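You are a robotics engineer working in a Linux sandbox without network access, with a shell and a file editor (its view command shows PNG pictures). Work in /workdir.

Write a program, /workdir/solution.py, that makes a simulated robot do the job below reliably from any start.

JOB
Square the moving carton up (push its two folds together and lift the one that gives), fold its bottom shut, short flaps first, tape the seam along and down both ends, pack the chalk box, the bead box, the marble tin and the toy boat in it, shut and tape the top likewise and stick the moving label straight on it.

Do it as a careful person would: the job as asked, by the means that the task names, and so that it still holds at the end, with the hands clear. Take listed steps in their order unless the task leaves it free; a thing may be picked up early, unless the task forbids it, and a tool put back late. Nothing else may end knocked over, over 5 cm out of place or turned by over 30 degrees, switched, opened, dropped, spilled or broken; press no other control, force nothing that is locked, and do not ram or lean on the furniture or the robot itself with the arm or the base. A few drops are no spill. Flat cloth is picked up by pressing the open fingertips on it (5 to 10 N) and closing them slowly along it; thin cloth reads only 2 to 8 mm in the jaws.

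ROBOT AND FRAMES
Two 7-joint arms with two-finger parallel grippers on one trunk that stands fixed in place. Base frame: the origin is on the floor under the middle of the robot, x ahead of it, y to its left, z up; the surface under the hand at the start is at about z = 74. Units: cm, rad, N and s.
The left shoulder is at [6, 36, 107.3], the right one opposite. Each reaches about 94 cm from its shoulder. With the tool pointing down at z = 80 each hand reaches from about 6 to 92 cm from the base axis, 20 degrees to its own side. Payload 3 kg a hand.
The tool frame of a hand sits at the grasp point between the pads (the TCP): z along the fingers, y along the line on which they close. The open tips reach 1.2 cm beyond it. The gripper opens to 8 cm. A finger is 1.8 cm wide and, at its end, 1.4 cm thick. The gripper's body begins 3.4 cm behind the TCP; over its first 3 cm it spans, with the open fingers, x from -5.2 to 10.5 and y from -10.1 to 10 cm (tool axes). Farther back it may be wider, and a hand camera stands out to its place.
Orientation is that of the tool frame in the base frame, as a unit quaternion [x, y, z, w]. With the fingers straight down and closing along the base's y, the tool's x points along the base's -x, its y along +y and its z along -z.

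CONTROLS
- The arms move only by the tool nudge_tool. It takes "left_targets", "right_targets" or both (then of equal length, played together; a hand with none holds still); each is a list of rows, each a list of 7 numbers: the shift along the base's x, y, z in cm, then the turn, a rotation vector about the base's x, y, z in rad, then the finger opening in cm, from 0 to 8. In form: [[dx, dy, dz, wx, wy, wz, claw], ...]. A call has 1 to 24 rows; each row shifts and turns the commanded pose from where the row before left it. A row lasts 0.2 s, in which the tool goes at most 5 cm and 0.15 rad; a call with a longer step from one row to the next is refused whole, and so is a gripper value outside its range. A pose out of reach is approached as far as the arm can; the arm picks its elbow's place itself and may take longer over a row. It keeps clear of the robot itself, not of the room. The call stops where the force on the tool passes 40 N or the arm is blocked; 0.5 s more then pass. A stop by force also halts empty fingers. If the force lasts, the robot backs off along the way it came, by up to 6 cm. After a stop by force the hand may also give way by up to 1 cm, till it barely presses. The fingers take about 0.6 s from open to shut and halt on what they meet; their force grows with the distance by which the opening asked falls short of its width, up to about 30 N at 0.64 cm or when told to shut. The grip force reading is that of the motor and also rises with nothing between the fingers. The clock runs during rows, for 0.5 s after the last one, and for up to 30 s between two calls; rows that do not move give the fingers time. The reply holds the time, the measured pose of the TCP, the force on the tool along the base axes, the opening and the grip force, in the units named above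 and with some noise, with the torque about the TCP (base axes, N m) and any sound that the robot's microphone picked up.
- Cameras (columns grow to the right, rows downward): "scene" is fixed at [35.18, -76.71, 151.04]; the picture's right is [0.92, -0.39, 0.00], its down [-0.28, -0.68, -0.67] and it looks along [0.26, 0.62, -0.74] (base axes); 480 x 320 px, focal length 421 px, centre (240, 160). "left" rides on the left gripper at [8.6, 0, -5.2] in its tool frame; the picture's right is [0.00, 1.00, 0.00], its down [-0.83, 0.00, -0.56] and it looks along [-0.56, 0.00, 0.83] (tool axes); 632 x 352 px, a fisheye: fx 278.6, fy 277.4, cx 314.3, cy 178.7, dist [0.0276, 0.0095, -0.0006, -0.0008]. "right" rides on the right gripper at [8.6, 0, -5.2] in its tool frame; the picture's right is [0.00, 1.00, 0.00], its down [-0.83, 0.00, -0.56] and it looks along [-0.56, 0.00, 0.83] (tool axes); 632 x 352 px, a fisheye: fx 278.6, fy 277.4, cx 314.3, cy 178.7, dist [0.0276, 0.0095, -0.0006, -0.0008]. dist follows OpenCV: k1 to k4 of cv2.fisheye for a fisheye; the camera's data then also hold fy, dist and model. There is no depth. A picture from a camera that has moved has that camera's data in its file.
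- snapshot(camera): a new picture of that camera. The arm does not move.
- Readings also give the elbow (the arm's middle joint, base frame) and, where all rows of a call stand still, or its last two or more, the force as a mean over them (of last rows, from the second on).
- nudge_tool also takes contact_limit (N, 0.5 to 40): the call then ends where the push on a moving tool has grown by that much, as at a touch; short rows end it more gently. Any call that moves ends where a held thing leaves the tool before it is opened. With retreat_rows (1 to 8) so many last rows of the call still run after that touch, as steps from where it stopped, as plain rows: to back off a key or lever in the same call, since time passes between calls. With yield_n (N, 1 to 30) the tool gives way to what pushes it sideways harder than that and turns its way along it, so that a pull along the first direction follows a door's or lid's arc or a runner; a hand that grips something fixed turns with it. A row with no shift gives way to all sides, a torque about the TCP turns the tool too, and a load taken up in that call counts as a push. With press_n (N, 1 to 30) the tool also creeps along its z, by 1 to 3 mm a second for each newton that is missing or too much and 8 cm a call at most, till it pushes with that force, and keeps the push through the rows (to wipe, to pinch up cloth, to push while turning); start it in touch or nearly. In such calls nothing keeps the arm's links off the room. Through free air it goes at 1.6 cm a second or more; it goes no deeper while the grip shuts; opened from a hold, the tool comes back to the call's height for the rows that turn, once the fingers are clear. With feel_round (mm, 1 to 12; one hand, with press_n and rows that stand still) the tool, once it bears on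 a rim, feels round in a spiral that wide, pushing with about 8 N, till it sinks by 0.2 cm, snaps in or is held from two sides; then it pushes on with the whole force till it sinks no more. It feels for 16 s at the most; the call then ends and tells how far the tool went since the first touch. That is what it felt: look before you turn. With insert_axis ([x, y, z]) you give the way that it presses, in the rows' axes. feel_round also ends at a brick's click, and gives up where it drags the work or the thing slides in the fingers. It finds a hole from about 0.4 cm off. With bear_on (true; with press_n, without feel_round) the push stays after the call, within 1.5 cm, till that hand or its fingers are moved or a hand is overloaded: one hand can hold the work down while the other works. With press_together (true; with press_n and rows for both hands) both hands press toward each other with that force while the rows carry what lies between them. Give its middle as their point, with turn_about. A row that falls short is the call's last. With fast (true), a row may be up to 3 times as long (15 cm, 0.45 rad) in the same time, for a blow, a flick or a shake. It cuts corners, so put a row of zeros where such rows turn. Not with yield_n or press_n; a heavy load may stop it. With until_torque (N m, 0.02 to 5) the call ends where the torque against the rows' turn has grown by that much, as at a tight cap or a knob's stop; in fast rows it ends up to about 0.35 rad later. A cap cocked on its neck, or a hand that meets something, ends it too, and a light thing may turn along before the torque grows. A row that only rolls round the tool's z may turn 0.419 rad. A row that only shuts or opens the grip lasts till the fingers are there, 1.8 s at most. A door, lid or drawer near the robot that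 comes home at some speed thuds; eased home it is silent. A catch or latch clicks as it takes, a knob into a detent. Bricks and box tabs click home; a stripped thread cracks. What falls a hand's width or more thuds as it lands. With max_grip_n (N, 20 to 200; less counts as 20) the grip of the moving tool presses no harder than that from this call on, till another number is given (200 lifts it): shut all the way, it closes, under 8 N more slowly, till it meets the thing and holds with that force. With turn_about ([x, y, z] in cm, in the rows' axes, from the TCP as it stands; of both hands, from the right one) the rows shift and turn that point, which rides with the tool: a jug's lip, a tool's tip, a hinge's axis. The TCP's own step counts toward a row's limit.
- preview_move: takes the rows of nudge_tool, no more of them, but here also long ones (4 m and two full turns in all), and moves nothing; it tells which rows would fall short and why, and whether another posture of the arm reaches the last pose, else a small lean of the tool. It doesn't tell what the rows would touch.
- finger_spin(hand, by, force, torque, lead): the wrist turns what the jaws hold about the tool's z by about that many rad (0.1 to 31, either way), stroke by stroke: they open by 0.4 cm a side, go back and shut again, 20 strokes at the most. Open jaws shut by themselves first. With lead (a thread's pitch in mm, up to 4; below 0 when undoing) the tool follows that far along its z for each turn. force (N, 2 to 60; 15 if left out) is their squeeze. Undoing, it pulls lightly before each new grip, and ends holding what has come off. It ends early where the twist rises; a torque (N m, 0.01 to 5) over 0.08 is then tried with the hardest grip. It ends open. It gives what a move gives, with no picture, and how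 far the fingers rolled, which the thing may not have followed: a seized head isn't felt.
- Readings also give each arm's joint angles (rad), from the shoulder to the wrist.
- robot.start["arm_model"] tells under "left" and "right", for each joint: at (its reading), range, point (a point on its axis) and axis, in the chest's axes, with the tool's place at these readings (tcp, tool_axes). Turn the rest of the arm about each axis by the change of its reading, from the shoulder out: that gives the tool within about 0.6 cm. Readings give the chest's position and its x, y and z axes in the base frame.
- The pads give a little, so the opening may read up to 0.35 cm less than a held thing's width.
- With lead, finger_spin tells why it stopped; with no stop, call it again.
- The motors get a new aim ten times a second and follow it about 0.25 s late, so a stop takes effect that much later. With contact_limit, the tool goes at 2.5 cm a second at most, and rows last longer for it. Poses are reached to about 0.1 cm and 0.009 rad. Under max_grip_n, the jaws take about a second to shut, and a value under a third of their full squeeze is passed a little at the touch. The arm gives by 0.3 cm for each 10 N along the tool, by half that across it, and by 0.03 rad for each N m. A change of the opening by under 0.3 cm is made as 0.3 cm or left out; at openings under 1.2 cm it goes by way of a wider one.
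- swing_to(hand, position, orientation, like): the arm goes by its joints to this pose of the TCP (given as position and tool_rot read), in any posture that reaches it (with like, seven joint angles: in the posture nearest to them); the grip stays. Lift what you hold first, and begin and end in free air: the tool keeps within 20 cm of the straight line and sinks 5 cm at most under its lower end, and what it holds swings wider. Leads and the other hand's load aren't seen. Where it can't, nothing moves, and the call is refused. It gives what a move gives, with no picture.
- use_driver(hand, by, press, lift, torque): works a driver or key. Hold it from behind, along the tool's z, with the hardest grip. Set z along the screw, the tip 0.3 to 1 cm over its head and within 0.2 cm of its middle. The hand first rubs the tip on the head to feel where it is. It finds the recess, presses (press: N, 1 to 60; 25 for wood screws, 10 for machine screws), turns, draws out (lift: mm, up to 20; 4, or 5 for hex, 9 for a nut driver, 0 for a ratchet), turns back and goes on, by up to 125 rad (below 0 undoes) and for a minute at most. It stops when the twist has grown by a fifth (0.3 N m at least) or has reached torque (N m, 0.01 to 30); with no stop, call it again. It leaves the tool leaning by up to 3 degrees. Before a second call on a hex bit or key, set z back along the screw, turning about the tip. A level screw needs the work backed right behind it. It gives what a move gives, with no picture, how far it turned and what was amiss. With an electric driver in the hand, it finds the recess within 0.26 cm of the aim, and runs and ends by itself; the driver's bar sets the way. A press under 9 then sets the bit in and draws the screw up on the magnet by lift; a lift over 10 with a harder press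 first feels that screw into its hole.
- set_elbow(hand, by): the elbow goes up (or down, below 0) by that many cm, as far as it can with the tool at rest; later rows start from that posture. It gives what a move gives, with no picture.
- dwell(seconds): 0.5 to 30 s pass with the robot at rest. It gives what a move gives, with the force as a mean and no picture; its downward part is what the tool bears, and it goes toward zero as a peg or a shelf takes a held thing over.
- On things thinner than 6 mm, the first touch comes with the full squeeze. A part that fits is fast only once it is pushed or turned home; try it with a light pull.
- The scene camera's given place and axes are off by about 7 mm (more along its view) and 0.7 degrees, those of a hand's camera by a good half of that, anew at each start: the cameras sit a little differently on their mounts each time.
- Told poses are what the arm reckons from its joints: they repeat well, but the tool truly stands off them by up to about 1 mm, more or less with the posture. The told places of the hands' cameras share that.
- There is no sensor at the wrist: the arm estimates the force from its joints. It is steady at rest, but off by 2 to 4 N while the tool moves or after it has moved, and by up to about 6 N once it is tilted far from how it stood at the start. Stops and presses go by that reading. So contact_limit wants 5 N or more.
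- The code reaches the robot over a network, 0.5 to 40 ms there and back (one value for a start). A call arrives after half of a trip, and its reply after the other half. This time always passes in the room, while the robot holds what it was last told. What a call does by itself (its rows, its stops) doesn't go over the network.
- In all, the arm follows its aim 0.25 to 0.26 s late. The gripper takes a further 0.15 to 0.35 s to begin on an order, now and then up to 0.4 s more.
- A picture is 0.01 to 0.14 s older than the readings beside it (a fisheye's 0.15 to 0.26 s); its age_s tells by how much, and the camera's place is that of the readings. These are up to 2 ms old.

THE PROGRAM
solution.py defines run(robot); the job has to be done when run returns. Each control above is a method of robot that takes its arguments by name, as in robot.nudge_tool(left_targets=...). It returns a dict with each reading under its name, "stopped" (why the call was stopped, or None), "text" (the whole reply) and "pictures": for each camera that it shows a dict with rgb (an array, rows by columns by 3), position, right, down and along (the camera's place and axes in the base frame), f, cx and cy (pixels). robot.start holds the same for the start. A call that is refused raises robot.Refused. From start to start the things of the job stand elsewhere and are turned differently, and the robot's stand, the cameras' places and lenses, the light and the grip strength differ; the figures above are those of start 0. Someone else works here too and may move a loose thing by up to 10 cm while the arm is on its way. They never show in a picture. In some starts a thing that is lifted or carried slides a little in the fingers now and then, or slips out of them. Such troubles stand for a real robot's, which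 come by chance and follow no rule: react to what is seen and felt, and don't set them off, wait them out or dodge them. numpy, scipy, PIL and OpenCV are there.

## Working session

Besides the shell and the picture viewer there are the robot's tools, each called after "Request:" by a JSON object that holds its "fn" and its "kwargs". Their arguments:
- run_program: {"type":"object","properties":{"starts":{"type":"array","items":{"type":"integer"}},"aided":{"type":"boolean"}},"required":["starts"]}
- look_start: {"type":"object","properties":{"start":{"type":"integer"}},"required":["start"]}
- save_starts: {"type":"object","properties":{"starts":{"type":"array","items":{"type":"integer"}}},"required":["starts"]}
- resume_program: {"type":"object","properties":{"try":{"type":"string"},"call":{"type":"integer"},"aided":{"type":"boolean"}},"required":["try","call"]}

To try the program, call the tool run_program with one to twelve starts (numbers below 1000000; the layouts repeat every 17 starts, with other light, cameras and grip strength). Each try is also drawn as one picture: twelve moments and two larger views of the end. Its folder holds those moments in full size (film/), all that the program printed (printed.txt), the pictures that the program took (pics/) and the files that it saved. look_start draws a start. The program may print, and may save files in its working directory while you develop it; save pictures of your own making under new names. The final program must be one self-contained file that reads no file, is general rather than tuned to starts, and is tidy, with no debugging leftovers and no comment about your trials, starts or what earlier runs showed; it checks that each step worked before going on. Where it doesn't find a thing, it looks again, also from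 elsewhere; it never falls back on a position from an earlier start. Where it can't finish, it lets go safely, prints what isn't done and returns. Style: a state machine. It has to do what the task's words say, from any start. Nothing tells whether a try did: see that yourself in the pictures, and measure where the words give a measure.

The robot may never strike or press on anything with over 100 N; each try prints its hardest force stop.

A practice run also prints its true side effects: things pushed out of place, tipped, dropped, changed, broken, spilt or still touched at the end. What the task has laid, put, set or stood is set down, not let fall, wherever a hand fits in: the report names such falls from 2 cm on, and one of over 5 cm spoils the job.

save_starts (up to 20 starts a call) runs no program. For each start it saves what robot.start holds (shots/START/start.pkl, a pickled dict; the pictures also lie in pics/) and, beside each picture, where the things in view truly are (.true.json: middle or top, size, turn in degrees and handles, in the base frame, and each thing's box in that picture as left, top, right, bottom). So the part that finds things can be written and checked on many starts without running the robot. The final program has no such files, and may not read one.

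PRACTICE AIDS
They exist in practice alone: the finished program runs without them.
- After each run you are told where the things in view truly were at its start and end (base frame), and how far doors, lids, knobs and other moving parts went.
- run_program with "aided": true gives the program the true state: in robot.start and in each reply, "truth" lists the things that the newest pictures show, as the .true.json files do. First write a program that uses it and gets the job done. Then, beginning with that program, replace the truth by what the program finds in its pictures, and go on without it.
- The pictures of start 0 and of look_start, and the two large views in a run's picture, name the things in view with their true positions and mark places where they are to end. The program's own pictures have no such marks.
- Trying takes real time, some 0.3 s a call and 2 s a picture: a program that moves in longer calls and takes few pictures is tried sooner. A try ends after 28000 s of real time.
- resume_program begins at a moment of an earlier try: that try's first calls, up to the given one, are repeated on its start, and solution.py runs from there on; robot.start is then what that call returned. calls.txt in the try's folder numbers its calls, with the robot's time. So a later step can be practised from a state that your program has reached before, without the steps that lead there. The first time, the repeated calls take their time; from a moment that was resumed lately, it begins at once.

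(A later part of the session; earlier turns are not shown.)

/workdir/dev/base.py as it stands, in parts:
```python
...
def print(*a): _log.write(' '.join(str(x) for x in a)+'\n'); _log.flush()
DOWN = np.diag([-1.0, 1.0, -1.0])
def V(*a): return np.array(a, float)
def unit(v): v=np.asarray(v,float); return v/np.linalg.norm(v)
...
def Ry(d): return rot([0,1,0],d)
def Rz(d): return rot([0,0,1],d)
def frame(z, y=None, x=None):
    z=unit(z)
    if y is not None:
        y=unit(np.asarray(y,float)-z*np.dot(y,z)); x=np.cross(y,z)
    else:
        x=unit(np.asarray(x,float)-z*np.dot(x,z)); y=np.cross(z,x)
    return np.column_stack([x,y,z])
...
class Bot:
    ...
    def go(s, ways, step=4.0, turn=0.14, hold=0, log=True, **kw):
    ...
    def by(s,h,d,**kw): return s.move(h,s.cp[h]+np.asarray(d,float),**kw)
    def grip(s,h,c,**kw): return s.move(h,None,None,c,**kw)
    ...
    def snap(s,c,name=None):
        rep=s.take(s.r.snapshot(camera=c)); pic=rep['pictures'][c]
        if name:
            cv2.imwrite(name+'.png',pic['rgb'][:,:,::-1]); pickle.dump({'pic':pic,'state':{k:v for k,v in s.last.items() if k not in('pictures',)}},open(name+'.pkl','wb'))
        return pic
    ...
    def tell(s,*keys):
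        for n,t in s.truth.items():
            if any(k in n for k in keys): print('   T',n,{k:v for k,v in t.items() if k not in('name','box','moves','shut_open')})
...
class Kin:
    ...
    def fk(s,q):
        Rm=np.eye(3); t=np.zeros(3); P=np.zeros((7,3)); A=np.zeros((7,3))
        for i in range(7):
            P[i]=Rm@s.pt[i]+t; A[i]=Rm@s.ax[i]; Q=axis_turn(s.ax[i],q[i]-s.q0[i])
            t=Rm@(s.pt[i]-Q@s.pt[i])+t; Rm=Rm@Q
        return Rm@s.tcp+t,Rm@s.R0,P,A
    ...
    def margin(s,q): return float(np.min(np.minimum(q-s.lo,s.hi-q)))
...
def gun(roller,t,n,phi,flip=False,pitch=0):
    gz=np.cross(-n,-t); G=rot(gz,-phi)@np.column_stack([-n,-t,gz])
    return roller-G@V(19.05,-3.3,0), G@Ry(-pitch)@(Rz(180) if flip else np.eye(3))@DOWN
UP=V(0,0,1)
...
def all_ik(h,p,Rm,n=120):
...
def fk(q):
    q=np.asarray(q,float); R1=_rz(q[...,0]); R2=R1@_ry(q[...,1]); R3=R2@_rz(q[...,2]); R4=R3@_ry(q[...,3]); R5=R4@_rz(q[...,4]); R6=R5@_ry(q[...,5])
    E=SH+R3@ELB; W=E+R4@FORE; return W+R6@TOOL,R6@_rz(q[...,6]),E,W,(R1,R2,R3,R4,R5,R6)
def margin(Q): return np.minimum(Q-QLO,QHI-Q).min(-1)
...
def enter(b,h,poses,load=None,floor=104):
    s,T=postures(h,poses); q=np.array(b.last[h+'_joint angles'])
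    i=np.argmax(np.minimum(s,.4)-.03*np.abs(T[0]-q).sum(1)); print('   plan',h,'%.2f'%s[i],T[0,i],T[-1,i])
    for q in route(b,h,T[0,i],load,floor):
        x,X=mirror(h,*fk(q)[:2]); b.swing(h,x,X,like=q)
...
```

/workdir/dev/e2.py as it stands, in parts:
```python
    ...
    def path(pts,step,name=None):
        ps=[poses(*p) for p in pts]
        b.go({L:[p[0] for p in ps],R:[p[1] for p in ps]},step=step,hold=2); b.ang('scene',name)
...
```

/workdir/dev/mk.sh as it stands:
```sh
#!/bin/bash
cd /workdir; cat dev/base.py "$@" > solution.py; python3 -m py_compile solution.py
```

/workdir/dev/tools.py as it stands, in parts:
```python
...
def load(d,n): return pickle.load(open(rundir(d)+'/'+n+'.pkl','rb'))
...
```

View /workdir/start0/pics/000_scene.png

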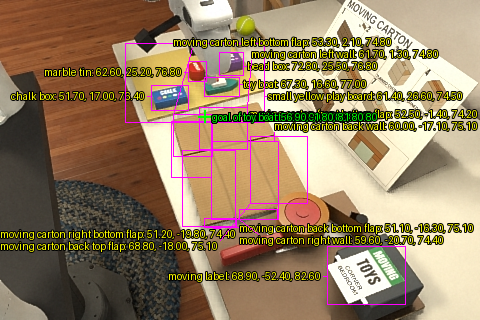

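```bash
cd /workdir; for n in 017 018 022 023 024 025 026 028 030; do echo "=== $n"; d=$(ls -d runs/${n}_*); awk '/^A=unit|^def run/{f=1} f' $d/solution.py; done
```

```text
=== 017
def run(robot):
    b=Bot(robot)
    c=b.truth['moving carton']; o=V(*c['centre'][:2],74); Y=Rz(c['yaw']); e1,e2,up=Y.T
    W=lambda a,z,d=0: o+a*e1+z*up+d*e2
    RL=frame(-up,x=-e1); RR=rot(e2,5)@RL
    EL=V(-.9,0,1.2); ER=V(.9,0,1.2)
    HULL=np.array([[-.9,0,1.2],[-3.2,0,-3.4],[-5.2,0,-4],[-5.2,0,-7.5]])
    tl=lambda a,z,Rm=RL:(W(a,z)-Rm@EL,Rm,5); tr=lambda a,z,Rm=RR:(W(a,z)-Rm@ER,Rm,5)
    b.go({L:[tl(-12,16),tl(-12,2)],R:[tr(27,16),tr(27,2)]})
    b.go({L:[tl(-12,.15),tl(-11.1,.15)],R:[tr(27,.8),tr(26.1,.8)]},step=1,hold=2,log=False)
    def poses(th,s,dz,gap=0):
        t=np.radians(th); lam=np.interp(th,[35,70],[0,24]); Rl=rot(e2,-lam)@RL
        z=.15+1.8*np.sin(np.radians(lam))+(0.2 if lam else 0); a=-11-.35*np.sin(t)
        n=-np.sin(t)*e1+np.cos(t)*up
        P=W(a,z)+(HULL[1:]-EL)@Rl.T; d=((P-W(-11,.35))@n-.35).min()
        if d<0: a+=d/np.sin(t)
        cx=11+15*np.cos(t)+.35*np.sin(t)+(dz*np.tan(t-np.pi/2) if th>90 else 0)
        return tl(a+s-gap,z,Rl),tr(cx-s+gap,0.28+15*np.sin(t)-dz)
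    def path(pts,step,name=None):
        ps=[poses(*p) for p in pts]
        b.go({L:[p[0] for p in ps],R:[p[1] for p in ps]},step=step,hold=2); b.ang('scene',name)
    path([(2,1.1,0),(5,1.1,0)],.12)
    path([(10,.8,0),(15,.55,0),(25,.35,0),(35,.2,0),(45,.1,0)],.5,'a45')
    path([(35,0,0),(25,0,0),(14,0,0,.3),(12,0,0,.8),(12,0,1.8,.8)],.7)
    path([(14,0,1.8),(20,.2,1.8),(30,.2,1.8),(45,.2,1.8)],.7)
    path([(55,.1,1.8),(65,.1,1.8),(75,.1,1.8)],.7,'a75')
    path([(85,.1,1.8),(95,.1,1.8)],.7,'a95')
    path([(105,.1,1.8),(115,.1,1.8)],.7,'a115')
    b.snap(L,'l1'); b.snap(R,'r1')
    path([(105,0,1.8),(95,0,1.8),(85,0,1.8),(80,0,1.8,1)],.7,'a80')
    b.take(robot.dwell(seconds=5)); b.ang()
=== 018
def run(robot):
    b=Bot(robot)
    c={'centre':[53.4,-5.2],'yaw':-92}; o=V(*c['centre'][:2],74); Y=Rz(c['yaw']); e1,e2,up=Y.T
    W=lambda a,z,d=0: o+a*e1+z*up+d*e2
    RL=frame(-up,x=-e1); RR=rot(e2,5)@RL
    EL=V(-.9,0,1.2); ER=V(.9,0,1.2)
    HULL=np.array([[-.9,0,1.2],[-3.2,0,-3.4],[-5.2,0,-4],[-5.2,0,-7.5]])
    tl=lambda a,z,Rm=RL:(W(a,z)-Rm@EL,Rm,5); tr=lambda a,z,Rm=RR:(W(a,z)-Rm@ER,Rm,5)
    def poses(th,s,dz,gap=0):
        t=np.radians(th); lam=np.interp(th,[35,70],[0,24]); Rl=rot(e2,-lam)@RL
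        z=.15+1.8*np.sin(np.radians(lam))+(0.2 if lam else 0); a=-11-.35*np.sin(t)
        n=-np.sin(t)*e1+np.cos(t)*up
        P=W(a,z)+(HULL[1:]-EL)@Rl.T; d=((P-W(-11,.35))@n-.35).min()
        if d<0: a+=d/np.sin(t)
        cx=11+15*np.cos(t)+.35*np.sin(t)+(dz*np.tan(t-np.pi/2) if th>90 else 0)
        return tl(a+s-gap,z,Rl),tr(cx-s+gap,0.28+15*np.sin(t)-dz)
    def path(pts,step,name=None):
        ps=[poses(*p) for p in pts]
        b.go({L:[p[0] for p in ps],R:[p[1] for p in ps]},step=step,hold=2); b.ang('scene',name)
    b.ang()
    for k in range(3): b.take(robot.dwell(seconds=10)); b.log([L,R]); b.ang()
    path([(105,0,1.8),(95,0,1.8),(85,0,1.8),(80,0,1.8,1),(70,0,1.8,2)],.7,'a80')
    b.take(robot.dwell(seconds=20)); b.ang()
    for top in (115,125):
        path([(80,0,1.8),(90,0,2.8),(100,0,3.3),(110,0,3.3),(top,0,3.3)],.7,'a%d'%top)
        path([(105,0,3.3),(95,0,3.3),(85,0,3.3),(80,0,2.8,1),(70,0,2.8,2)],.7,'a80')
=== 022
def run(robot):
    b=Bot(robot); b.showq=True
    o=V(53.3,-6.8,74); e1,e2,up=Rz(-92).T; th=np.radians(71.4)
    w=np.cos(th)*e1+np.sin(th)*up
    crease=o+.35*up+15*w+.175*up-5.05*e2
    b.go({L:[(b.cp[L]+V(0,6,20),),(V(55,35,105),DOWN)],R:[(b.cp[R]+V(0,-6,14),)]})
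    b.swing(L,*look_pose(V(58,32,92),V(55,-8,87),UP))
    gam=12
    R0=rot(e1,-gam)@frame(e2,y=-up)
    def hand(c,a,back=0,cl=0):
        Rm=rot(e1,-a)@R0; return c-(5.6+back)*Rm[:,2],Rm,cl
    end=V(57,-4,74)-7.6*e2
    seq=[hand(crease+12*up,0,8,5),hand(crease,0,6,5),hand(crease,0,0,5)]
    lift=[hand(crease+4*up,10),hand(crease*.7+end*.3+12*up,30),hand(end+24*up,60),hand(end+21*up,85),hand(end+17.9*up,85),hand(end+17.5*up,78)]
    enter(b,R,seq+lift)
    b.go({R:seq[1:]},step=2); b.ang(L,'a')
    b.grip(R,0); b.ang(L,'b')
    for i,p in enumerate(lift): b.go({R:[p]},step=2,turn=.1,hold=2); b.ang(L,'c%d'%i)
    b.grip(R,4); b.ang(L,'d')
    b.by(R,V(0,0,8)); b.ang('scene','e')
=== 023
def run(robot):
    b=Bot(robot); b.showq=True
    o=V(53.3,-6.8,74); e1,e2,up=Rz(-92).T; th=np.radians(71.4)
    w=np.cos(th)*e1+np.sin(th)*up
    crease=o+.35*up+15*w+.175*up-5.05*e2-6*e1
    b.go({L:[(b.cp[L]+V(0,6,20),)],R:[(b.cp[R]+V(0,-6,14),),(V(55,-38,105),DOWN)]})
    gam=10
    R0=rot(e1,-gam)@frame(e2,y=up)
    def hand(c,a,back=0,cl=0,yaw=0):
        Rm=Rz(yaw)@rot(e1,-a)@R0; return c-(5.8+back)*Rm[:,2],Rm,cl
    A=unit([-1,1,0]); B=unit([1,1,0]); C=V(56,-5,91.5)
    end=C+7.675*B+6*A
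    seq=[hand(crease+12*up,0,5,5),hand(crease,0,5,5),hand(crease,0,0,5)]
    lift=[hand(crease+4*up,10),hand(crease*.7+end*.3+9*up,30),hand(end+6*up,60,yaw=15),hand(end+3*up,82,yaw=47),hand(end+.1*up,80,yaw=47)]
    enter(b,L,seq+lift)
    b.go({L:seq[1:]},step=2); b.grip(L,0)
    b.go({L:lift},step=3,turn=.12,hold=2); b.ang('scene','a')
    P=C-7.675*B+.9*B+(5-6)*A+5.8*up; RR=frame(-up,x=-A)
    enter(b,R,[(P+10*up,RR),(P,RR),(C-7.675*B-6*A+5.8*rot(A,-75)@up,rot(A,-75)@RR)])
    b.move(R,P,RR,5); b.ang('scene','b'); b.grip(R,0); b.ang('scene','c')
    print(b.R(L))
=== 024
def run(robot):
    b=Bot(robot); b.claw={L:0,R:0}
    A=unit([-1,1,0]); B=unit([1,1,0])
    b.go({L:[(b.cp[L]-.4*UP,)],R:[(b.cp[R]-.4*UP,)]},step=.3,hold=2); b.ang()
    pl,pr=b.cp[L].copy(),b.cp[R].copy(); t0=np.radians(72.2)
    def shear(th):
        t=np.radians(th); return pl-15*(np.cos(t)-np.cos(t0))*A+15.35*(np.sin(t)-np.sin(t0))*B
    # the left hand goes along +A: the hands part
    def meas(tag):
        b.grip(L,8,log=False); b.by(L,8*UP,log=False); b.take(robot.dwell(seconds=3)); print(tag); b.ang()
    def regrip():
        w=b.truth['moving carton left wall']['now'] if 'moving carton left wall' in b.truth else 180-b.truth['moving carton back wall']['now']
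        b.move(L,shear(w)+8*UP,log=False); b.move(L,shear(w),log=False); b.grip(L,0,log=False); return w
    w=72
    for top in (130,145,158):
        b.go({L:[(shear(t),) for t in np.arange(w,top+1,4)]},step=2,hold=2); b.ang()
        b.go({L:[(shear(t),) for t in np.arange(top,88,-4)]},step=2,hold=2); b.ang()
        meas(top); w=regrip()
=== 025
def run(robot):
    b=Bot(robot); b.claw={L:0,R:0}
    A=unit([-1,1,0]); B=unit([1,1,0])
    pl=b.cp[L].copy(); t0=np.radians(88)
    b.grip(L,8,log=False); b.by(L,8*UP,log=False); b.by(R,1.5*UP,hold=3); b.ang()
    b.take(robot.dwell(seconds=20)); b.ang()
    b.by(R,-1.2*UP,hold=3); b.ang()
    def shear(th):
        t=np.radians(th); return pl+.4*UP-15*(np.cos(t)-np.cos(t0))*A+15.35*(np.sin(t)-np.sin(t0))*B
    def wall(): return b.truth['moving carton left wall']['now'] if 'moving carton left wall' in b.truth else 180-b.truth['moving carton back wall']['now']
    w=wall()
    b.move(L,shear(w)+8*UP,log=False); b.move(L,shear(w),log=False); b.grip(L,0,log=False)
    b.go({L:[(shear(t),) for t in np.arange(w,135,4)]},step=2,hold=2); b.ang()
    b.take(robot.dwell(seconds=30)); b.log([L]); b.ang()
    b.go({L:[(shear(t),) for t in np.arange(130,88,-4)]},step=2,hold=2); b.ang()
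    b.grip(L,8,log=False); b.by(L,8*UP,log=False); b.by(R,1.2*UP,hold=3); b.ang()
    b.take(robot.dwell(seconds=20)); b.ang()
    b.by(R,-1.2*UP,hold=3); b.ang(); w=wall()
    b.move(L,shear(w)+8*UP,log=False); b.move(L,shear(w),log=False); b.grip(L,0,log=False)
    b.move(L,shear(90)); b.ang()
    ax={L:A,R:-A}; P={h:b.cp[h]-5.8*UP for h in ax}; R0={h:b.cR[h].copy() for h in ax}
    def bend(h,a): M=rot(ax[h],a); return P[h]+M@(5.8*UP),M@R0[h]
    b.showq=True
    for a in (20,40,55):
        b.go({h:[bend(h,x) for x in (a-10,a)] for h in ax},hold=2); b.ang('scene','a%d'%a); print('   tq',b.last['left_wrist_torque'],b.last['right_wrist_torque'])
    b.go({h:[bend(h,x) for x in (45,35,25)] for h in ax},hold=2); b.ang()
    b.go({h:[(None,None,8)] for h in ax},hold=4); b.ang()
=== 026
def run(robot):
    b=Bot(robot)
    A=unit([-1,1,0]); B=unit([1,1,0]); O=V(53,-.8,91.6)
    b.go({h:[(b.cp[h]-6*b.cR[h][:,2],)] for h in (L,R)}); b.ang()
    N={L:A,R:-A}; P={h:O+11*N[h] for h in N}
    fp=lambda h,th,r,dz=0,out=0:(fold_pose(P[h],N[h],th,r)[0]+dz*UP+out*N[h],fold_pose(P[h],N[h],th,r)[1],0)
    b.go({h:[fp(h,0,6,8,2),fp(h,0,6,0,2)] for h in N}); b.ang('scene','s0'); b.snap(L,'l0'); b.snap(R,'r0'); b.tell('bottom flap')
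    def arc(a0,a1,name=None):
        ths=np.linspace(a0,a1,int(abs(a1-a0)/8)+2)
        b.go({h:[fp(h,t,np.interp(t,[0,60,100,130],[6,5,4,3.2])) for t in ths] for h in N},step=1.2,hold=2); b.ang('scene',name)
    def rel():
        b.go({h:[(b.cp[h]+8*UP,)] for h in N},step=1.5,hold=2); b.ang()
    arc(0,45,'s45'); arc(45,90,'s90'); arc(90,30); 
    arc(30,110,'s110'); arc(110,50)
    arc(50,130,'s130'); arc(130,70); rel(); b.snap(L,'l1'); b.snap(R,'r1')
=== 028
def run(robot):
    b=Bot(robot); b.claw={L:0,R:0}
    A=unit([-1,1,0]); B=unit([1,1,0]); O=V(52.9,-.8,91.7)
    N={L:B,R:-B}; P={h:O+7.5*N[h] for h in N}
    def fp(h,th,r,dz=0,out=0):
        p,Rm=fold_pose(P[h],N[h],th,r,np.interp(th,[0,60],[0,28])); return p+dz*UP+out*N[h],Rm,0
    b.go({h:[(b.cp[h]+6*UP+8*s*A,)] for h,s in ((L,1),(R,-1))})
    RH=frame(-UP,x=-B); hold=lambda z,c=8:(O-4.3*B+(z+1.2)*UP,RH,c)
    b.go({L:[fp(L,-25,5.5,10,5),fp(L,-25,5.5,0,2)],R:[hold(14),hold(6)]}); b.snap(R,'r0')
    b.go({R:[hold(3)]},step=1,hold=2); b.ang()
    b.go({R:[hold(-.5)]},step=1,hold=2); b.ang('scene','s0'); b.snap(R,'r1')
    def arc(h,a0,a1,name=None):
        ths=np.linspace(a0,a1,int(abs(a1-a0)/8)+2)
        b.go({h:[fp(h,t,np.interp(t,[0,60,100],[6,4.5,4])) for t in ths]},step=.8,hold=2); b.ang('scene',name)
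    arc(L,-25,0); arc(L,0,20,'s20'); b.snap(L,'l1'); arc(L,20,45); arc(L,45,65,'s65')
    b.go({R:[hold(3),hold(10)]},step=1.5,hold=2); b.ang()
    arc(L,65,92)
    b.go({R:[fp(R,-25,5.5,8,2),fp(R,-25,5.5,0,2)]}); b.ang()
    arc(R,-25,0); arc(R,0,30); arc(R,30,60); arc(R,60,92,'s90'); b.snap(R,'r2')
    b.go({h:[(b.cp[h]+10*UP+2*N[h],)] for h in N},step=1.5,hold=2); b.ang(); b.snap(L,'l2')
=== 030
def run(robot):
    b=Bot(robot); b.claw={L:0,R:0}; b.showq=True
    A=unit([-1,1,0]); B=unit([1,1,0]); O=V(52.35,-1.4,92.05)
    enter(b,R,stroke(O,A),GUNPTS); b.snap('scene','s0'); b.tell('gun')
    lean=lambda d:frame(-UP*np.cos(np.radians(d))-A*np.sin(np.radians(d)),x=A)
    RH=lean(25); tip=lambda a,z:(O+a*A+z*UP-RH@V(.9,0,1.2),RH,7)
    b.go({L:[tip(8,12),tip(8,6)]}); b.ang()
    b.go({L:[tip(8,1)]},step=1,hold=2); b.ang()
    for z in (.4,0,-.3): b.go({L:[tip(8,z)]},step=.3,hold=3); b.ang('scene','s1')
    b.snap(L,'l0'); b.snap(R,'g3')
```

```bash
cd /workdir; python3 - <<'E'
import json
d=json.load(open('shots/5/pics/000_scene.true.json')) if __import__('os').path.exists('shots/5/pics/000_scene.true.json') else None
import glob; print(glob.glob('shots/5/*'),glob.glob('shots/5/pics/*'))
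for t in d['things']: print({k:v for k,v in t.items() if k!='box'})
print([k for k in d])
E
```

```text
['shots/5/start.pkl', 'shots/5/pics'] ['shots/5/pics/000_scene.png', 'shots/5/pics/000_left.json', 'shots/5/pics/000_left.png', 'shots/5/pics/000_scene.json', 'shots/5/pics/000_scene.true.json', 'shots/5/pics/000_right.true.json', 'shots/5/pics/000_right.png', 'shots/5/pics/000_left.true.json', 'shots/5/pics/000_right.json']
{'name': 'moving carton', 'centre': [53.4, -5.2, 74.2], 'size': [22.0, 10.1, 0.4], 'yaw': -92.0, 'tilt': 0, 'foot_top_z': [74.0, 74.3]}
{'name': 'chalk box', 'centre': [66.5, 39.9, 76.4], 'size': [9.2, 5.4, 2.6], 'yaw': 172.0, 'tilt': 0, 'foot_top_z': [75.1, 77.7]}
{'name': 'moving carton inside', 'top': [48.9, -5.1, 81.8], 'size': [20.8, 13.8], 'yaw': -92.0}
{'name': 'bead box', 'centre': [44.7, 33.2, 76.8], 'size': [7.8, 5.0, 3.4], 'yaw': 172.0, 'tilt': 0, 'foot_top_z': [75.1, 78.5]}
{'name': 'marble tin', 'centre': [54.9, 32.6, 76.8], 'size': [5.4, 5.4, 3.5], 'yaw': 85.0, 'tilt': 0, 'foot_top_z': [75.1, 78.6]}
{'name': 'toy boat', 'centre': [51.0, 41.6, 77.0], 'size': [10.2, 4.0, 3.9], 'yaw': 171.0, 'tilt': 0, 'foot_top_z': [75.1, 79.0]}
{'name': 'moving label', 'centre': [63.4, -58.9, 82.6], 'size': [7.6, 11.4, 0.0], 'yaw': -91.0, 'tilt': 0, 'foot_top_z': [82.5, 82.7]}
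{'name': 'moving carton back top flap', 'centre': [61.8, -20.5, 75.1], 'handles': [[64.8, -20.6, 75.1]], 'moves': 'turns', 'axis': [0.03, 1.0, 0.0], 'pivot': [58.0, -20.4, 75.1], 'now': 0.0, 'shut_open': [90.0, 0.0]}
{'name': 'moving carton back wall', 'centre': [52.9, -20.2, 75.1], 'moves': 'turns', 'axis': [-1.0, 0.03, 0.0], 'pivot': [52.6, -31.2, 74.9], 'now': 178.0, 'shut_open': [90.0, 0.0]}
{'name': 'red tape gun', 'centre': [56.6, -42.5, 78.0], 'size': [30.7, 12.5, 5.8], 'yaw': -1.0, 'tilt': 0, 'foot_top_z': [75.1, 80.9], 'handles': [[47.2, -44.0, 78.0]]}
{'name': 'moving carton back bottom flap', 'centre': [44.0, -20.0, 75.1], 'handles': [[41.0, -23.4, 75.1]], 'moves': 'turns', 'axis': [-0.03, -1.0, 0.0], 'pivot': [47.9, -20.1, 75.1], 'now': 0.0, 'shut_open': [90.0, 0.0]}
{'name': 'moving carton front top flap', 'centre': [62.2, -5.5, 74.2], 'handles': [[65.2, -5.6, 74.2]], 'moves': 'turns', 'axis': [-0.03, -1.0, 0.0], 'pivot': [58.4, -5.4, 74.2], 'now': 0.0, 'shut_open': [90.0, 0.0]}
{'name': 'small yellow play board', 'centre': [56.1, 31.1, 74.5], 'size': [30.0, 35.0, 1.1], 'yaw': 85.0, 'tilt': 0, 'foot_top_z': [74.0, 75.1]}
{'name': 'moving carton left top flap', 'centre': [62.0, -2.0, 74.8], 'handles': [[64.9, -2.1, 74.8]], 'moves': 'turns', 'axis': [0.03, 1.0, -0.03], 'pivot': [58.1, -1.9, 74.8], 'now': 0.0, 'shut_open': [90.0, 0.0]}
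{'name': 'moving carton left wall', 'centre': [53.5, -1.7, 74.8], 'moves': 'turns', 'axis': [-1.0, 0.03, 0.0], 'pivot': [53.2, -9.2, 74.9], 'now': 2.0, 'shut_open': [90.0, 0.0]}
{'name': 'small brown play board', 'centre': [56.6, -51.0, 74.5], 'size': [30.0, 35.0, 1.1], 'yaw': -91.0, 'tilt': 0, 'foot_top_z': [74.0, 75.1]}
['time_s', 'things']
```

```bash
cd /workdir; for n in 029 031 033; do echo "=== $n"; d=$(ls -d runs/${n}_*); awk '/^A=unit|^def run/{f=1} f' $d/solution.py; cut -c1-200 $d/log.txt | head -50; done; cat dev/r5.py; ls runs/029_start5
```

```text
=== 029
def run(robot):
    b=Bot(robot); b.claw={L:0,R:0}; b.showq=True
    A=unit([-1,1,0]); B=unit([1,1,0]); O=V(52.35,-1.4,92.05)
    b.go({h:[(b.cp[h]+8*UP+s*10*B,frame(-UP,x=s*B))] for h,s in ((L,1),(R,-1))})
    G=Rz(-1); gp=V(56.6,-42.5,78)+G@V(-5,-1.67,0); Rg=G@Ry(-18)@DOWN
    way=[(gp+30*UP,Rg,6),(gp-8*Rg[:,2],Rg,6),(gp,Rg,6)]
    enter(b,R,way); b.go({R:way},hold=2); b.grip(R,0,hold=4); b.snap(R,'g0'); b.tell('gun')
    b.by(R,V(0,0,20),step=2,hold=3); b.snap(R,'g1'); b.tell('gun'); b.by(R,V(0,0,22))
    enter(b,R,stroke(O,A)); b.snap(R,'g2'); b.snap('scene','s0'); b.tell('gun')
    lean=lambda d:frame(-UP*np.cos(np.radians(d))-A*np.sin(np.radians(d)),x=A)
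    RH=lean(25); tip=lambda a,z:(O+a*A+z*UP-RH@V(.9,0,1.2),RH,7)
    b.go({L:[tip(8,12),tip(8,6)]}); b.ang()
    b.go({L:[tip(8,1)]},step=1,hold=2); b.ang()
    for z in (.4,0,-.3): b.go({L:[tip(8,z)]},step=.3,hold=3); b.ang('scene','s1')
    b.snap(L,'l0'); b.snap(R,'g3')
#1 L[63.6 9.9 111.4] e[0.0 0.0 -0.0] F[0.5 2.2 1.2] o0.0 q[2.5 -0.6 -1.8 1.6 -0.6 1.4 -1.6] R[42.2 -11.6 111.5] e[0.1 0.0 0.0] F[1.3 1.4 1.1] o0.0 q[1.7 -0.7 -0.9 2.3 -0.6 1.3 0.3]
   plan right 0.40 [ 1.05 -0.96 -1.09  2.49 -1.    1.07  0.54] [ 1.6  -0.95 -2.07  2.46 -1.86  0.6   1.03]
#2 R[51.7 -44.0 108.0] e[0.0 0.0 0.0] F[1.2 2.0 0.2] o0.0 q[1.1 -0.9 -1.1 2.5 -1.0 1.1 0.5]
#3 R[51.6 -44.1 78.0] e[-0.0 -0.0 0.0] F[1.0 2.9 0.4] o6.0 q[1.6 -1.0 -2.1 2.5 -1.9 0.6 1.0]
#4 R[51.6 -44.1 78.0] e[-0.0 -0.0 0.0] F[0.7 2.1 0.4] o2.2 q[1.6 -1.0 -2.1 2.5 -1.9 0.6 1.0]
   T red tape gun {'centre': [56.6, -42.5, 78.0], 'size': [30.7, 12.5, 5.8], 'yaw': -1.0, 'tilt': 0, 'foot_top_z': [75.1, 80.9], 'handles': [[47.2, -44.0, 78.0]]}
#6 R[51.5 -44.1 98.0] e[-0.1 0.0 0.0] F[-0.6 2.2 -2.7] o2.2 q[1.1 -0.9 -1.3 2.6 -1.2 0.8 0.6]
   T red tape gun {'centre': [56.5, -42.4, 97.8], 'size': [30.7, 12.5, 5.8], 'yaw': -1.0, 'tilt': 3, 'foot_top_z': [94.1, 101.4], 'handles': [[47.2, -44.0, 98.2]]}
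#8 R[51.5 -44.0 120.1] e[-0.1 0.0 0.1] F[0.9 2.7 -4.1] o2.2 q[1.1 -0.9 -0.9 2.3 -0.8 1.3 0.5]
   plan right 0.43 [-1.25  0.95  1.72  2.1  -1.49  0.2  -2.74] [-0.53  0.48  1.8   2.39 -2.18  1.04 -1.75]
=== 031
def run(robot):
    b=Bot(robot); b.claw={L:7,R:0}
    A=unit([-1,1,0]); B=unit([1,1,0]); O=V(52.35,-1.4,92.05)
    g=lambda a,z,ps:gun(O+a*A+z*UP,A,UP,-ps,pitch=21)
    def at(*w,step=.5,cam='scene',name=None):
        b.go({R:[g(*x) for x in w]},step=step,hold=3); F=b.F(R); print('      at',w[-1],'Fa %.1f Fb %.1f Fz %.1f'%(F@A,F@B,F[2]),'tq %.2f'%(V(*b.last['right_wrist_torque'])@B))
        if name: b.ang(cam,name); b.tell('gun')
    b.by(L,-.5*UP,hold=2)
    at((-16,0,8),(-14,-6,8),step=3,name='a')
    for a in (-13,-12.6,-12.2,-11.8): at((a,-6,8))
    at((-11.8,-3,8),name='b'); at((-11.8,-.5,8))
    at((-11.6,.4,9),(-11,1,11),(-10,1.1,14),name='c')
    at((-7,1.1,14)); at((-4,1.1,14),name='d'); b.snap(R,'r'); b.snap(L,'l')
#1 L[47.1 4.0 93.3] e[0.0 0.0 0.3] F[-0.2 3.5 27.9] o6.8
#2 R[63.6 -12.7 105.6] e[-0.0 0.1 0.1] F[0.8 1.7 -2.2] o2.2
      at (-14, -6, 8) Fa 0.6 Fb 1.8 Fz -2.2 tq -0.28
   A bbf=90.3 btf=1.9 bw=90.1 fbf=90.3 lbf=90.0 rbf=90.0 rw=89.9 ([46.9, -6.8, 86.6], -45.0, 90)
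   T red tape gun {'centre': [65.3, -14.3, 100.7], 'size': [30.7, 12.5, 5.8], 'yaw': -46.0, 'tilt': 90, 'foot_top_z': [84.7, 116.8], 'handles': [[63.2, -12.2, 109.7]]}
#4 R[63.0 -12.0 105.6] e[-0.0 0.0 0.1] F[0.5 2.3 -2.3] o2.2
      at (-13, -6, 8) Fa 1.3 Fb 2.0 Fz -2.3 tq -0.22
#5 R[62.6 -11.8 105.6] e[-0.0 -0.0 0.1] F[0.3 1.3 -3.8] o2.2
      at (-12.6, -6, 8) Fa 0.7 Fb 1.1 Fz -3.8 tq -0.40
#6 R[62.4 -11.5 105.5] e[-0.0 -0.0 0.0] F[0.6 1.1 -1.2] o2.2
      at (-12.2, -6, 8) Fa 0.4 Fb 1.2 Fz -1.2 tq -0.25
#7 R[62.1 -11.2 105.6] e[-0.1 -0.0 0.1] F[1.0 2.2 -2.6] o2.2
      at (-11.8, -6, 8) Fa 0.8 Fb 2.3 Fz -2.6 tq -0.34
#8 R[62.1 -11.2 108.6] e[-0.0 0.0 0.0] F[-0.2 2.6 -3.3] o2.2
      at (-11.8, -3, 8) Fa 2.0 Fb 1.7 Fz -3.3 tq -0.36
   A bbf=90.3 btf=1.9 bw=90.1 fbf=90.3 lbf=90.0 rbf=90.0 rw=89.9 ([47.0, -6.8, 86.6], -45.0, 90)
   T red tape gun {'centre': [63.8, -12.8, 103.7], 'size': [30.7, 12.5, 5.8], 'yaw': -46.0, 'tilt': 90, 'foot_top_z': [87.6, 119.8], 'handles': [[61.7, -10.7, 112.7]]}
#10 R[62.1 -11.2 111.1] e[-0.1 -0.0 0.1] F[1.2 2.3 -2.0] o2.2
      at (-11.8, -0.5, 8) Fa 0.8 Fb 2.5 Fz -2.0 tq -0.21
#11 R[59.4 -8.4 112.8] e[-0.0 0.0 0.1] F[1.5 0.3 -2.8] o2.2
      at (-10, 1.1, 14) Fa -0.8 Fb 1.3 Fz -2.8 tq -0.13
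   A bbf=90.3 btf=1.9 bw=90.1 fbf=90.3 lbf=90.0 rbf=90.0 rw=89.9 ([47.0, -6.8, 86.6], -45.0, 90)
   T red tape gun {'centre': [61.4, -10.4, 108.2], 'size': [30.7, 12.5, 5.8], 'yaw': -46.0, 'tilt': 90, 'foot_top_z': [91.8, 124.6], 'handles': [[58.7, -7.6, 116.9]]}
#13 R[57.3 -6.3 112.7] e[-0.0 0.0 0.0] F[1.2 0.9 -2.4] o2.2
      at (-7, 1.1, 14) Fa -0.2 Fb 1.5 Fz -2.4 tq -0.23
#14 R[55.2 -4.2 112.7] e[0.0 0.0 -0.0] F[0.7 1.3 -3.6] o2.2
      at (-4, 1.1, 14) Fa 0.4 Fb 1.4 Fz -3.6 tq -0.28
   A bbf=90.3 btf=1.9 bw=90.1 fbf=90.3 lbf=90.0 rbf=90.0 rw=89.9 ([47.0, -6.8, 86.6], -45.0, 90)
   T red tape gun {'centre': [57.2, -6.2, 108.1], 'size': [30.7, 12.5, 5.8], 'yaw': -45.0, 'tilt': 90, 'foot_top_z': [91.8, 124.5], 'handles': [[54.4, -3.4, 116.8]]}
=== 033
A=unit([-1,1,0]); B=unit([1,1,0]); O=V(52.35,-1.4,92.05)
W=lambda a,bb,z:O+a*A+bb*B+z*UP
g=lambda a,z,ps:gun(O+a*A+z*UP,A,UP,-ps,pitch=21)
def mk_at(b):
    def at(*w,step=.5,cam='scene',name=None):
        b.go({R:[g(*x) for x in w]},step=step,turn=.05,hold=3,log=False); F=b.F(R); print('      at',w[-1],'Fa %.1f Fb %.1f Fz %.1f'%(F@A,F@B,F[2]),'tq %.2f'%(V(*b.last['right_wrist_torque'])@B),[l for l in b.rep['text'].split('\n') if not l.startswith(('t:','left_','right_','chest','left joints','right joints','stops so far'))] or '')
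        if name: b.ang(cam,name)
    return at
def run(robot):
    b=Bot(robot); b.claw={L:7,R:0}; at=mk_at(b); b.showq=True
    b.by(L,3*UP+3*A,step=1,hold=2); b.ang()
    b.by(L,4*UP+6*A+16*B)
    Rs=frame(-UP-.3*B,x=B); b.move(L,W(4,18,8),Rs); b.move(L,W(-8,18,8),Rs); b.snap(L,'l0')
    at((0,1.1,14),(5,1.1,22),name='a'); at((9,1.1,30),name='b'); b.snap(L,'l1')
    b.move(L,W(-22,10,8),Rs); b.snap(L,'l2')
#1 L[44.8 6.1 95.8] e[-0.1 -0.0 -0.5] F[2.4 1.5 0.7] o7.0 q[1.5 -0.1 -0.9 2.7 -0.2 0.1 -0.0]
   A bbf=90.3 bw=90.1 fbf=90.3 ftf=1.3 lbf=90.0 lw=89.9 rbf=90.0 ([46.9, -6.9, 86.6], -45.0, 90)
#3 L[51.8 21.7 99.8] e[-0.2 0.0 -0.5] F[-0.4 0.2 0.5] o7.0 q[1.3 -0.4 -1.1 2.6 -0.4 0.3 -0.3]
#4 L[62.0 14.1 99.6] e[-0.2 -0.1 -0.5] F[0.3 3.6 1.1] o7.0 q[2.4 -0.8 -1.8 1.8 -0.5 1.2 -1.6]
#5 L[70.6 5.6 99.5] e[-0.2 -0.1 -0.5] F[0.8 3.0 1.1] o7.0 q[2.8 -1.0 -2.0 1.2 -0.6 1.4 -1.6]
      at (5, 1.1, 22) Fa 0.5 Fb 1.3 Fz 5.5 tq -0.71 ['heard: rip']
   A bbf=90.3 btf=1.4 bw=90.1 fbf=90.3 lbf=90.0 rbf=90.0 rw=89.9 ([46.9, -6.9, 86.6], -45.0, 90)
      at (9, 1.1, 30) Fa -0.4 Fb 1.1 Fz 2.5 tq -0.58 ['heard: rip, rip']
   A bbf=90.3 btf=1.4 bw=90.1 fbf=90.3 lbf=90.0 rbf=90.0 rw=89.9 ([46.9, -6.9, 86.6], -45.0, 90)
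#13 L[71.2 3.3 99.6] e[0.0 0.0 0.0] F[-0.6 3.1 2.3] o7.0 q[2.9 -1.3 -1.6 1.1 -1.1 1.6 -1.5]
    left hand out of reach, approached as far as the arm can: row 1 (row 1: joint 1 at its end (1 is at the shoulder); short by 0.8 cm and 0.0 rad)
from r4 import *
def best(h,poses,n=120):
    Q=all_ik(h,*poses[0][:2],n)
    if not len(Q): return -9,None
    T,miss=follow(h,Q,poses); m=np.array([score(t) for t in T]).min(0)-20*miss; i=np.argmax(m); return m[i],T[:,i],(m>m[i]-.1).sum()
if __name__=='__main__':
  for az in (110,120,128,135):
    print('az',az,end=': ')
    for x,y in ((52,-8),(52,2),(60,-8),(60,2),(68,-8),(68,2),(76,0)):
        print((x,y),*['%5.2f'%max(-1,best(R,stroke(V(x,y,T),AZ(az),-65,85,flip=True))[0]) for T in (92,85)],end=' ',flush=True)
    print()
  for T in (92,85):
    m,Q,n=best(R,stroke(V(56,-1,T),AZ(128),-65,85,flip=True)); _,_,E,W,_=fk(Q); print(m,n); print(np.c_[Q,E,W][::5])
calls.txt
film
film.png
g0.pkl
g0.png
g1.pkl
g1.png
log.txt
pics
printed.txt
solution.py
```

```bash
cd /workdir; cat >> dev/base.py <<'E'
from scipy.spatial import cKDTree
from scipy.sparse import coo_matrix
from scipy.sparse.csgraph import dijkstra
def comfort(Q):
    x,X,E,W,_=fk(Q); ob=V(6,36)
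    c=np.minimum(np.linalg.norm(W[...,:2]-ob,axis=-1),np.linalg.norm(E[...,:2]-ob,axis=-1))
    return np.minimum.reduce([margin(Q),(E[...,2]-86)/20,(W[...,2]-82)/20,(c-18)/20])
def joint_path(h,P,n=240,link=.3):
    """Postures (index of pose, joints) along the poses, free to move in the null space."""
    Qs=[all_ik(h,p,Rm,n) for p,Rm in P]
    idx=np.concatenate([np.full(len(q),i) for i,q in enumerate(Qs)]); Q=np.concatenate(Qs); s=comfort(Q)
    pr=cKDTree(np.c_[Q,idx*link*.6]).query_pairs(link*1.2,output_type='ndarray')
    pr=pr[np.abs(idx[pr[:,0]]-idx[pr[:,1]])<=1]; w=np.minimum(s[pr[:,0]],s[pr[:,1]]); pr,w=pr[w>.03],w[w>.03]
    d=np.linalg.norm(Q[pr[:,0]]-Q[pr[:,1]],axis=1)
    G=coo_matrix(((d+.02)*(1+(.3/w)**2),pr.T),(len(Q),)*2)
    d,pre,_=dijkstra(G,False,np.flatnonzero(idx==0),return_predecessors=True,min_only=True)
    e=np.flatnonzero(idx==len(P)-1); j=e[np.argmin(d[e])]; out=[]
    if not np.isfinite(d[j]): return None
    while j>=0: out.append((idx[j],Q[j])); j=pre[j]
    return out[::-1]
E
cat > dev/t1.py <<'E'
from tools import *
A=unit([-1,1,0]); O=V(52.35,-1.4,92.05)
def track(p1=-65,p2=85,d=5.5):
    w=[(-15,-d,p1,180),(-12.65,-d,p1,180),(-12.65,-d*.66,p1,180),(-12.65,-d*.33,p1,180)]
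    w+=[(-11.35+1.3*np.cos(np.radians(t)),1.3*np.sin(np.radians(t)),np.interp(t,[90,180],[-5,p1]),t) for t in np.linspace(180,90,12)]
    w+=[(a,1.3,10+a*15/11.35,90) for a in np.linspace(-11.35,11.35,13)[1:]]
    w+=[(11.35+1.3*np.cos(np.radians(t)),1.3*np.sin(np.radians(t)),np.interp(t,[0,90],[p2,25]),t) for t in np.linspace(90,0,12)[1:]]
    w+=[(12.65,-d*k/3,p2,0) for k in (1,2,3)]
    return w
w=track(); P=[gun(O+a*A+z*UP,A,UP,-ps,pitch=23,flip=True) for a,z,ps,_ in w]
import time; t=time.time(); J=joint_path(R,P); print(time.time()-t)
for i,q in J: print(i,np.round(w[i],1),q,'%.2f'%comfort(q),fk(q)[2].round(),fk(q)[3].round())
E
cd dev; python3 t1.py
```

```text
0.15360331535339355
0 [-15.   -5.5 -65.  180. ] [-1.06  1.45  1.3   1.85  0.32  0.39 -0.77] 0.28 [ 28. -60. 109.] [ 61. -40.  98.]
1 [-12.6  -5.5 -65.  180. ] [-1.08  1.45  1.31  1.93  0.34  0.33 -0.8 ] 0.28 [ 28. -60. 109.] [ 59. -38.  98.]
2 [-12.6  -3.6 -65.  180. ] [-1.09  1.42  1.33  1.94  0.35  0.33 -0.77] 0.31 [ 28. -60. 110.] [ 59. -38. 100.]
3 [-12.6  -1.8 -65.  180. ] [-1.09  1.39  1.35  1.95  0.36  0.33 -0.75] 0.34 [ 28. -60. 111.] [ 59. -38. 102.]
4 [-12.6   0.  -65.  180. ] [-1.1   1.38  1.38  1.96  0.33  0.33 -0.7 ] 0.35 [ 27. -60. 112.] [ 59. -38. 103.]
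5 [-12.6   0.2 -59.5 171.8] [-1.12  1.35  1.4   2.    0.25  0.28 -0.68] 0.38 [ 27. -60. 113.] [ 58. -38. 105.]
6 [-12.6   0.4 -54.1 163.6] [-1.13  1.32  1.43  2.05  0.17  0.23 -0.65] 0.41 [ 27. -60. 114.] [ 57. -37. 106.]
7 [-12.5   0.5 -48.6 155.5] [-1.14  1.29  1.45  2.09  0.07  0.18 -0.61] 0.44 [ 26. -60. 115.] [ 56. -36. 107.]
8 [-12.4   0.7 -43.2 147.3] [-1.15  1.26  1.46  2.13 -0.09  0.14 -0.51] 0.47 [ 26. -60. 116.] [ 55. -35. 108.]
9 [-12.3   0.9 -37.7 139.1] [-1.16  1.25  1.46  2.16 -0.34  0.1  -0.34] 0.48 [ 26. -60. 116.] [ 54. -35. 108.]
10 [-12.2   1.  -32.3 130.9] [-1.16  1.22  1.46  2.18 -0.57  0.06 -0.17] 0.51 [ 25. -60. 117.] [ 53. -34. 108.]
11 [-12.1   1.1 -26.8 122.7] [-1.16  1.16  1.45  2.19 -0.79  0.03 -0.01] 0.57 [ 25. -60. 119.] [ 53. -34. 109.]
12 [-11.9   1.2 -21.4 114.5] [-1.15  1.1   1.44  2.19 -1.03  0.    0.19] 0.58 [ 25. -59. 121.] [ 53. -34. 109.]
12 [-11.9   1.2 -21.4 114.5] [-1.16  1.22  1.47  2.15 -1.28  0.1   0.35] 0.51 [ 25. -60. 117.] [ 54. -35. 109.]
13 [-11.7   1.2 -15.9 106.4] [-1.16  1.17  1.48  2.15 -1.48  0.1   0.52] 0.56 [ 25. -60. 119.] [ 54. -34. 111.]
14 [-11.5   1.3 -10.5  98.2] [-1.16  1.12  1.5   2.14 -1.69  0.11  0.69] 0.61 [ 25. -59. 121.] [ 54. -34. 112.]
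15 [-11.4   1.3  -5.   90. ] [-1.16  1.11  1.55  2.16 -1.87  0.18  0.81] 0.62 [ 25. -59. 121.] [ 53. -33. 114.]
16 [-9.5  1.3 -2.5 90. ] [-1.16  1.11  1.59  2.19 -2.    0.23  0.93] 0.62 [ 25. -59. 121.] [ 52. -31. 115.]
17 [-7.6  1.3  0.  90. ] [-1.15  1.12  1.64  2.24 -2.09  0.31  1.  ] 0.61 [ 25. -58. 121.] [ 50. -29. 116.]
18 [-5.7  1.3  2.5 90. ] [-1.14  1.14  1.68  2.28 -2.16  0.39  1.05] 0.59 [ 25. -58. 121.] [ 49. -27. 117.]
19 [-3.8  1.3  5.  90. ] [-1.12  1.13  1.72  2.32 -2.21  0.47  1.1 ] 0.60 [ 26. -58. 122.] [ 47. -25. 118.]
20 [-1.9  1.3  7.5 90. ] [-1.1   1.11  1.75  2.35 -2.25  0.53  1.14] 0.61 [ 26. -57. 123.] [ 45. -23. 118.]
21 [ 0.   1.3 10.  90. ] [-1.07  1.1   1.78  2.39 -2.27  0.61  1.17] 0.59 [ 26. -56. 123.] [ 43. -21. 119.]
22 [ 1.9  1.3 12.5 90. ] [-1.03  1.08  1.81  2.42 -2.29  0.68  1.19] 0.57 [ 27. -55. 124.] [ 41. -19. 119.]
23 [ 3.8  1.3 15.  90. ] [-0.99  1.06  1.83  2.44 -2.3   0.75  1.22] 0.56 [ 27. -54. 125.] [ 39. -16. 120.]
24 [ 5.7  1.3 17.5 90. ] [-0.94  1.02  1.85  2.45 -2.3   0.82  1.24] 0.56 [ 28. -52. 126.] [ 37. -14. 120.]
25 [ 7.6  1.3 20.  90. ] [-0.89  0.97  1.86  2.46 -2.29  0.88  1.26] 0.57 [ 28. -50. 127.] [ 35. -12. 121.]
26 [ 9.5  1.3 22.5 90. ] [-0.81  0.96  1.87  2.46 -2.28  0.96  1.26] 0.58 [ 29. -48. 127.] [ 32. -10. 121.]
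27 [11.4  1.3 25.  90. ] [-0.74  0.94  1.87  2.46 -2.27  1.04  1.26] 0.58 [ 29. -46. 128.] [ 30.  -8. 121.]
28 [11.5  1.3 30.5 81.8] [-0.67  0.89  1.86  2.45 -2.27  1.11  1.24] 0.59 [ 29. -44. 129.] [ 28.  -6. 120.]
29 [11.7  1.2 35.9 73.6] [-0.6   0.84  1.83  2.44 -2.27  1.17  1.22] 0.59 [ 29. -42. 130.] [ 26.  -4. 120.]
30 [11.9  1.2 41.4 65.5] [-0.51  0.79  1.79  2.43 -2.27  1.23  1.19] 0.59 [ 28. -39. 131.] [ 24.  -2. 119.]
31 [12.1  1.1 46.8 57.3] [-0.42  0.74  1.74  2.42 -2.27  1.29  1.17] 0.59 [ 28. -37. 132.] [ 23.  -0. 118.]
32 [12.2  1.  52.3 49.1] [-0.32  0.69  1.67  2.41 -2.27  1.35  1.14] 0.59 [ 27. -34. 132.] [ 21.   1. 117.]
33 [12.3  0.9 57.7 40.9] [-0.2   0.65  1.58  2.39 -2.26  1.4   1.12] 0.60 [ 26. -32. 133.] [ 19.   3. 115.]
34 [12.4  0.7 63.2 32.7] [-0.07  0.61  1.48  2.37 -2.26  1.44  1.1 ] 0.60 [ 25. -29. 133.] [ 18.   4. 113.]
35 [12.5  0.5 68.6 24.5] [ 0.05  0.63  1.38  2.35 -2.29  1.52  1.05] 0.57 [ 25. -27. 132.] [ 16.   5. 111.]
36 [12.6  0.4 74.1 16.4] [ 0.16  0.65  1.29  2.33 -2.32  1.59  1.  ] 0.54 [ 25. -25. 131.] [ 15.   6. 109.]
37 [12.6  0.2 79.5  8.2] [ 0.27  0.68  1.19  2.31 -2.34  1.65  0.95] 0.52 [ 25. -23. 130.] [ 14.   7. 107.]
38 [12.6  0.  85.   0. ] [ 0.37  0.71  1.1   2.29 -2.37  1.71  0.91] 0.49 [ 25. -21. 129.] [ 13.   8. 104.]
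39 [12.6 -1.8 85.   0. ] [ 0.41  0.74  1.05  2.28 -2.39  1.73  0.93] 0.47 [ 25. -20. 128.] [ 13.   8. 102.]
40 [12.6 -3.7 85.   0. ] [ 0.45  0.77  1.    2.27 -2.41  1.74  0.95] 0.45 [ 26. -19. 127.] [ 13.   8. 101.]
41 [12.6 -5.5 85.   0. ] [ 0.49  0.8   0.96  2.26 -2.42  1.75  0.98] 0.44 [ 26. -18. 126.] [13.  8. 99.]
```

```bash
cd /workdir; cat > dev/e1.py <<'E'
def run(robot):
    b=Bot(robot); b.claw={L:0,R:0}; b.showq=True
    A=unit([-1,1,0]); B=unit([1,1,0]); O=V(52.35,-1.4,92.05)
    b.go({h:[(b.cp[h]+8*UP+s*10*B,frame(-UP,x=s*B))] for h,s in ((L,1),(R,-1))})
    G=Rz(-1); gp=V(56.6,-42.5,78)+G@V(-5,-1.67,0); Rg=G@Ry(-18)@Rz(180)@DOWN
    way=[(gp+30*UP,Rg,6),(gp-8*Rg[:,2],Rg,6),(gp,Rg,6)]
    enter(b,R,way); b.go({R:way[:2]},hold=2); b.snap(R,'g00'); b.go({R:way[2:]},step=1.5,hold=2); b.grip(R,0,hold=4); b.snap(R,'g0'); b.tell('gun')
    b.by(R,V(0,0,20),step=2,hold=3); b.snap(R,'g1'); b.tell('gun'); b.by(R,V(0,0,12),hold=5); b.snap(R,'g2'); b.tell('gun'); b.snap('scene','s0')
E
dev/mk.sh dev/e1.py
```

```text
(no output)
```

Request:
{"fn": "resume_program", "kwargs": {"try": "028_start5", "call": 183, "aided": true}}

```text
start 5: the program ran to its end; ended at 384 s after 15 calls; force stops 0; side effects: tape gun is still touched; picture: runs/036_start5/film.png
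truly, at the start (base frame, cm): moving carton middle [53.4, -5.2, 74.2], turned -92.0 degrees; chalk box middle [66.5, 39.9, 76.4], turned 172.0 degrees; moving carton inside top [48.9, -5.1, 81.8], turned -92.0 degrees; bead box middle [44.7, 33.2, 76.8], turned 172.0 degrees; marble tin middle [54.9, 32.6, 76.8], turned 85.0 degrees; toy boat middle [51.0, 41.6, 77.0], turned 171.0 degrees; moving label middle [63.4, -58.9, 82.6], turned -91.0 degrees; moving carton back top flap middle [61.8, -20.5, 75.1], turned to 0.0 degrees (shut 90.0, open 0.0); moving carton back wall middle [52.9, -20.2, 75.1], turned to 178.0 degrees (shut 90.0, open 0.0); red tape gun middle [56.6, -42.5, 78.0], turned -1.0 degrees; moving carton back bottom flap middle [44.0, -20.0, 75.1], turned to 0.0 degrees (shut 90.0, open 0.0); moving carton front top flap middle [62.2, -5.5, 74.2], turned to 0.0 degrees (shut 90.0, open 0.0); small yellow play board middle [56.1, 31.1, 74.5], turned 85.0 degrees; moving carton left top flap middle [62.0, -2.0, 74.8], turned to 0.0 degrees (shut 90.0, open 0.0); moving carton left wall middle [53.5, -1.7, 74.8], turned to 2.0 degrees (shut 90.0, open 0.0); small brown play board middle [56.6, -51.0, 74.5], turned -91.0 degrees
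truly, at the end (base frame, cm): moving carton middle [46.9, -6.8, 86.6], turned -45.0 degrees; chalk box middle [66.5, 39.9, 76.4], turned 172.0 degrees; moving carton inside top [52.3, -1.4, 91.1], turned -45.0 degrees; bead box middle [44.7, 33.2, 76.8], turned 172.0 degrees; marble tin middle [54.9, 32.6, 76.8], turned 85.0 degrees; toy boat middle [51.0, 41.6, 77.0], turned 171.0 degrees; moving label middle [63.4, -58.9, 82.6], turned -91.0 degrees; red tape gun middle [56.6, -42.4, 109.2], turned -1.0 degrees; moving carton back bottom flap middle [55.8, 2.1, 94.4], turned to 46.1 degrees (shut 90.0, open 0.0); moving carton back wall middle [57.8, 4.0, 86.6], turned to 90.2 degrees (shut 90.0, open 0.0); moving carton left bottom flap middle [47.1, 3.8, 91.6], turned to 86.5 degrees (shut 90.0, open 0.0); moving carton right bottom flap middle [57.6, -6.6, 91.5], turned to 86.7 degrees (shut 90.0, open 0.0); moving carton front bottom flap middle [48.8, -5.0, 94.5], turned to 43.8 degrees (shut 90.0, open 0.0); moving carton right wall middle [60.3, -9.3, 86.6], turned to 89.8 degrees (shut 90.0, open 0.0); moving carton back top flap middle [57.7, 3.9, 77.8], turned to 1.8 degrees (shut 90.0, open 0.0); small brown play board middle [56.6, -51.0, 74.5], turned -91.0 degrees
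truly, parts that move: moving carton back top flap turns from 90 (shut) to 0 (open) degrees: 0 at the start, 0 to 1.8 on the way, 1.8 at the end; moving carton back wall turns from 90 (shut) to 0 (open) degrees: 178 at the start, 90.2 to 178 on the way, 90.2 at the end; moving carton back bottom flap turns from 90 (shut) to 0 (open) degrees: 0 at the start, 0 to 46.1 on the way, 46.1 at the end; moving carton front top flap turns from 90 (shut) to 0 (open) degrees: 0 at the start, 0 to 1 on the way, 1 at the end; moving carton left top flap turns from 90 (shut) to 0 (open) degrees: 0 at the start, 0 to 0 on the way, 0 at the end; moving carton left wall turns from 90 (shut) to 0 (open) degrees: 2 at the start, 2 to 2 on the way, 2 at the end; moving carton front bottom flap turns from 90 (shut) to 0 (open) degrees: 43.8 at the start, 43.8 to 43.8 on the way, 43.8 at the end; moving carton left bottom flap turns from 90 (shut) to 0 (open) degrees: 86.5 at the start, 86.5 to 86.5 on the way, 86.5 at the end
```

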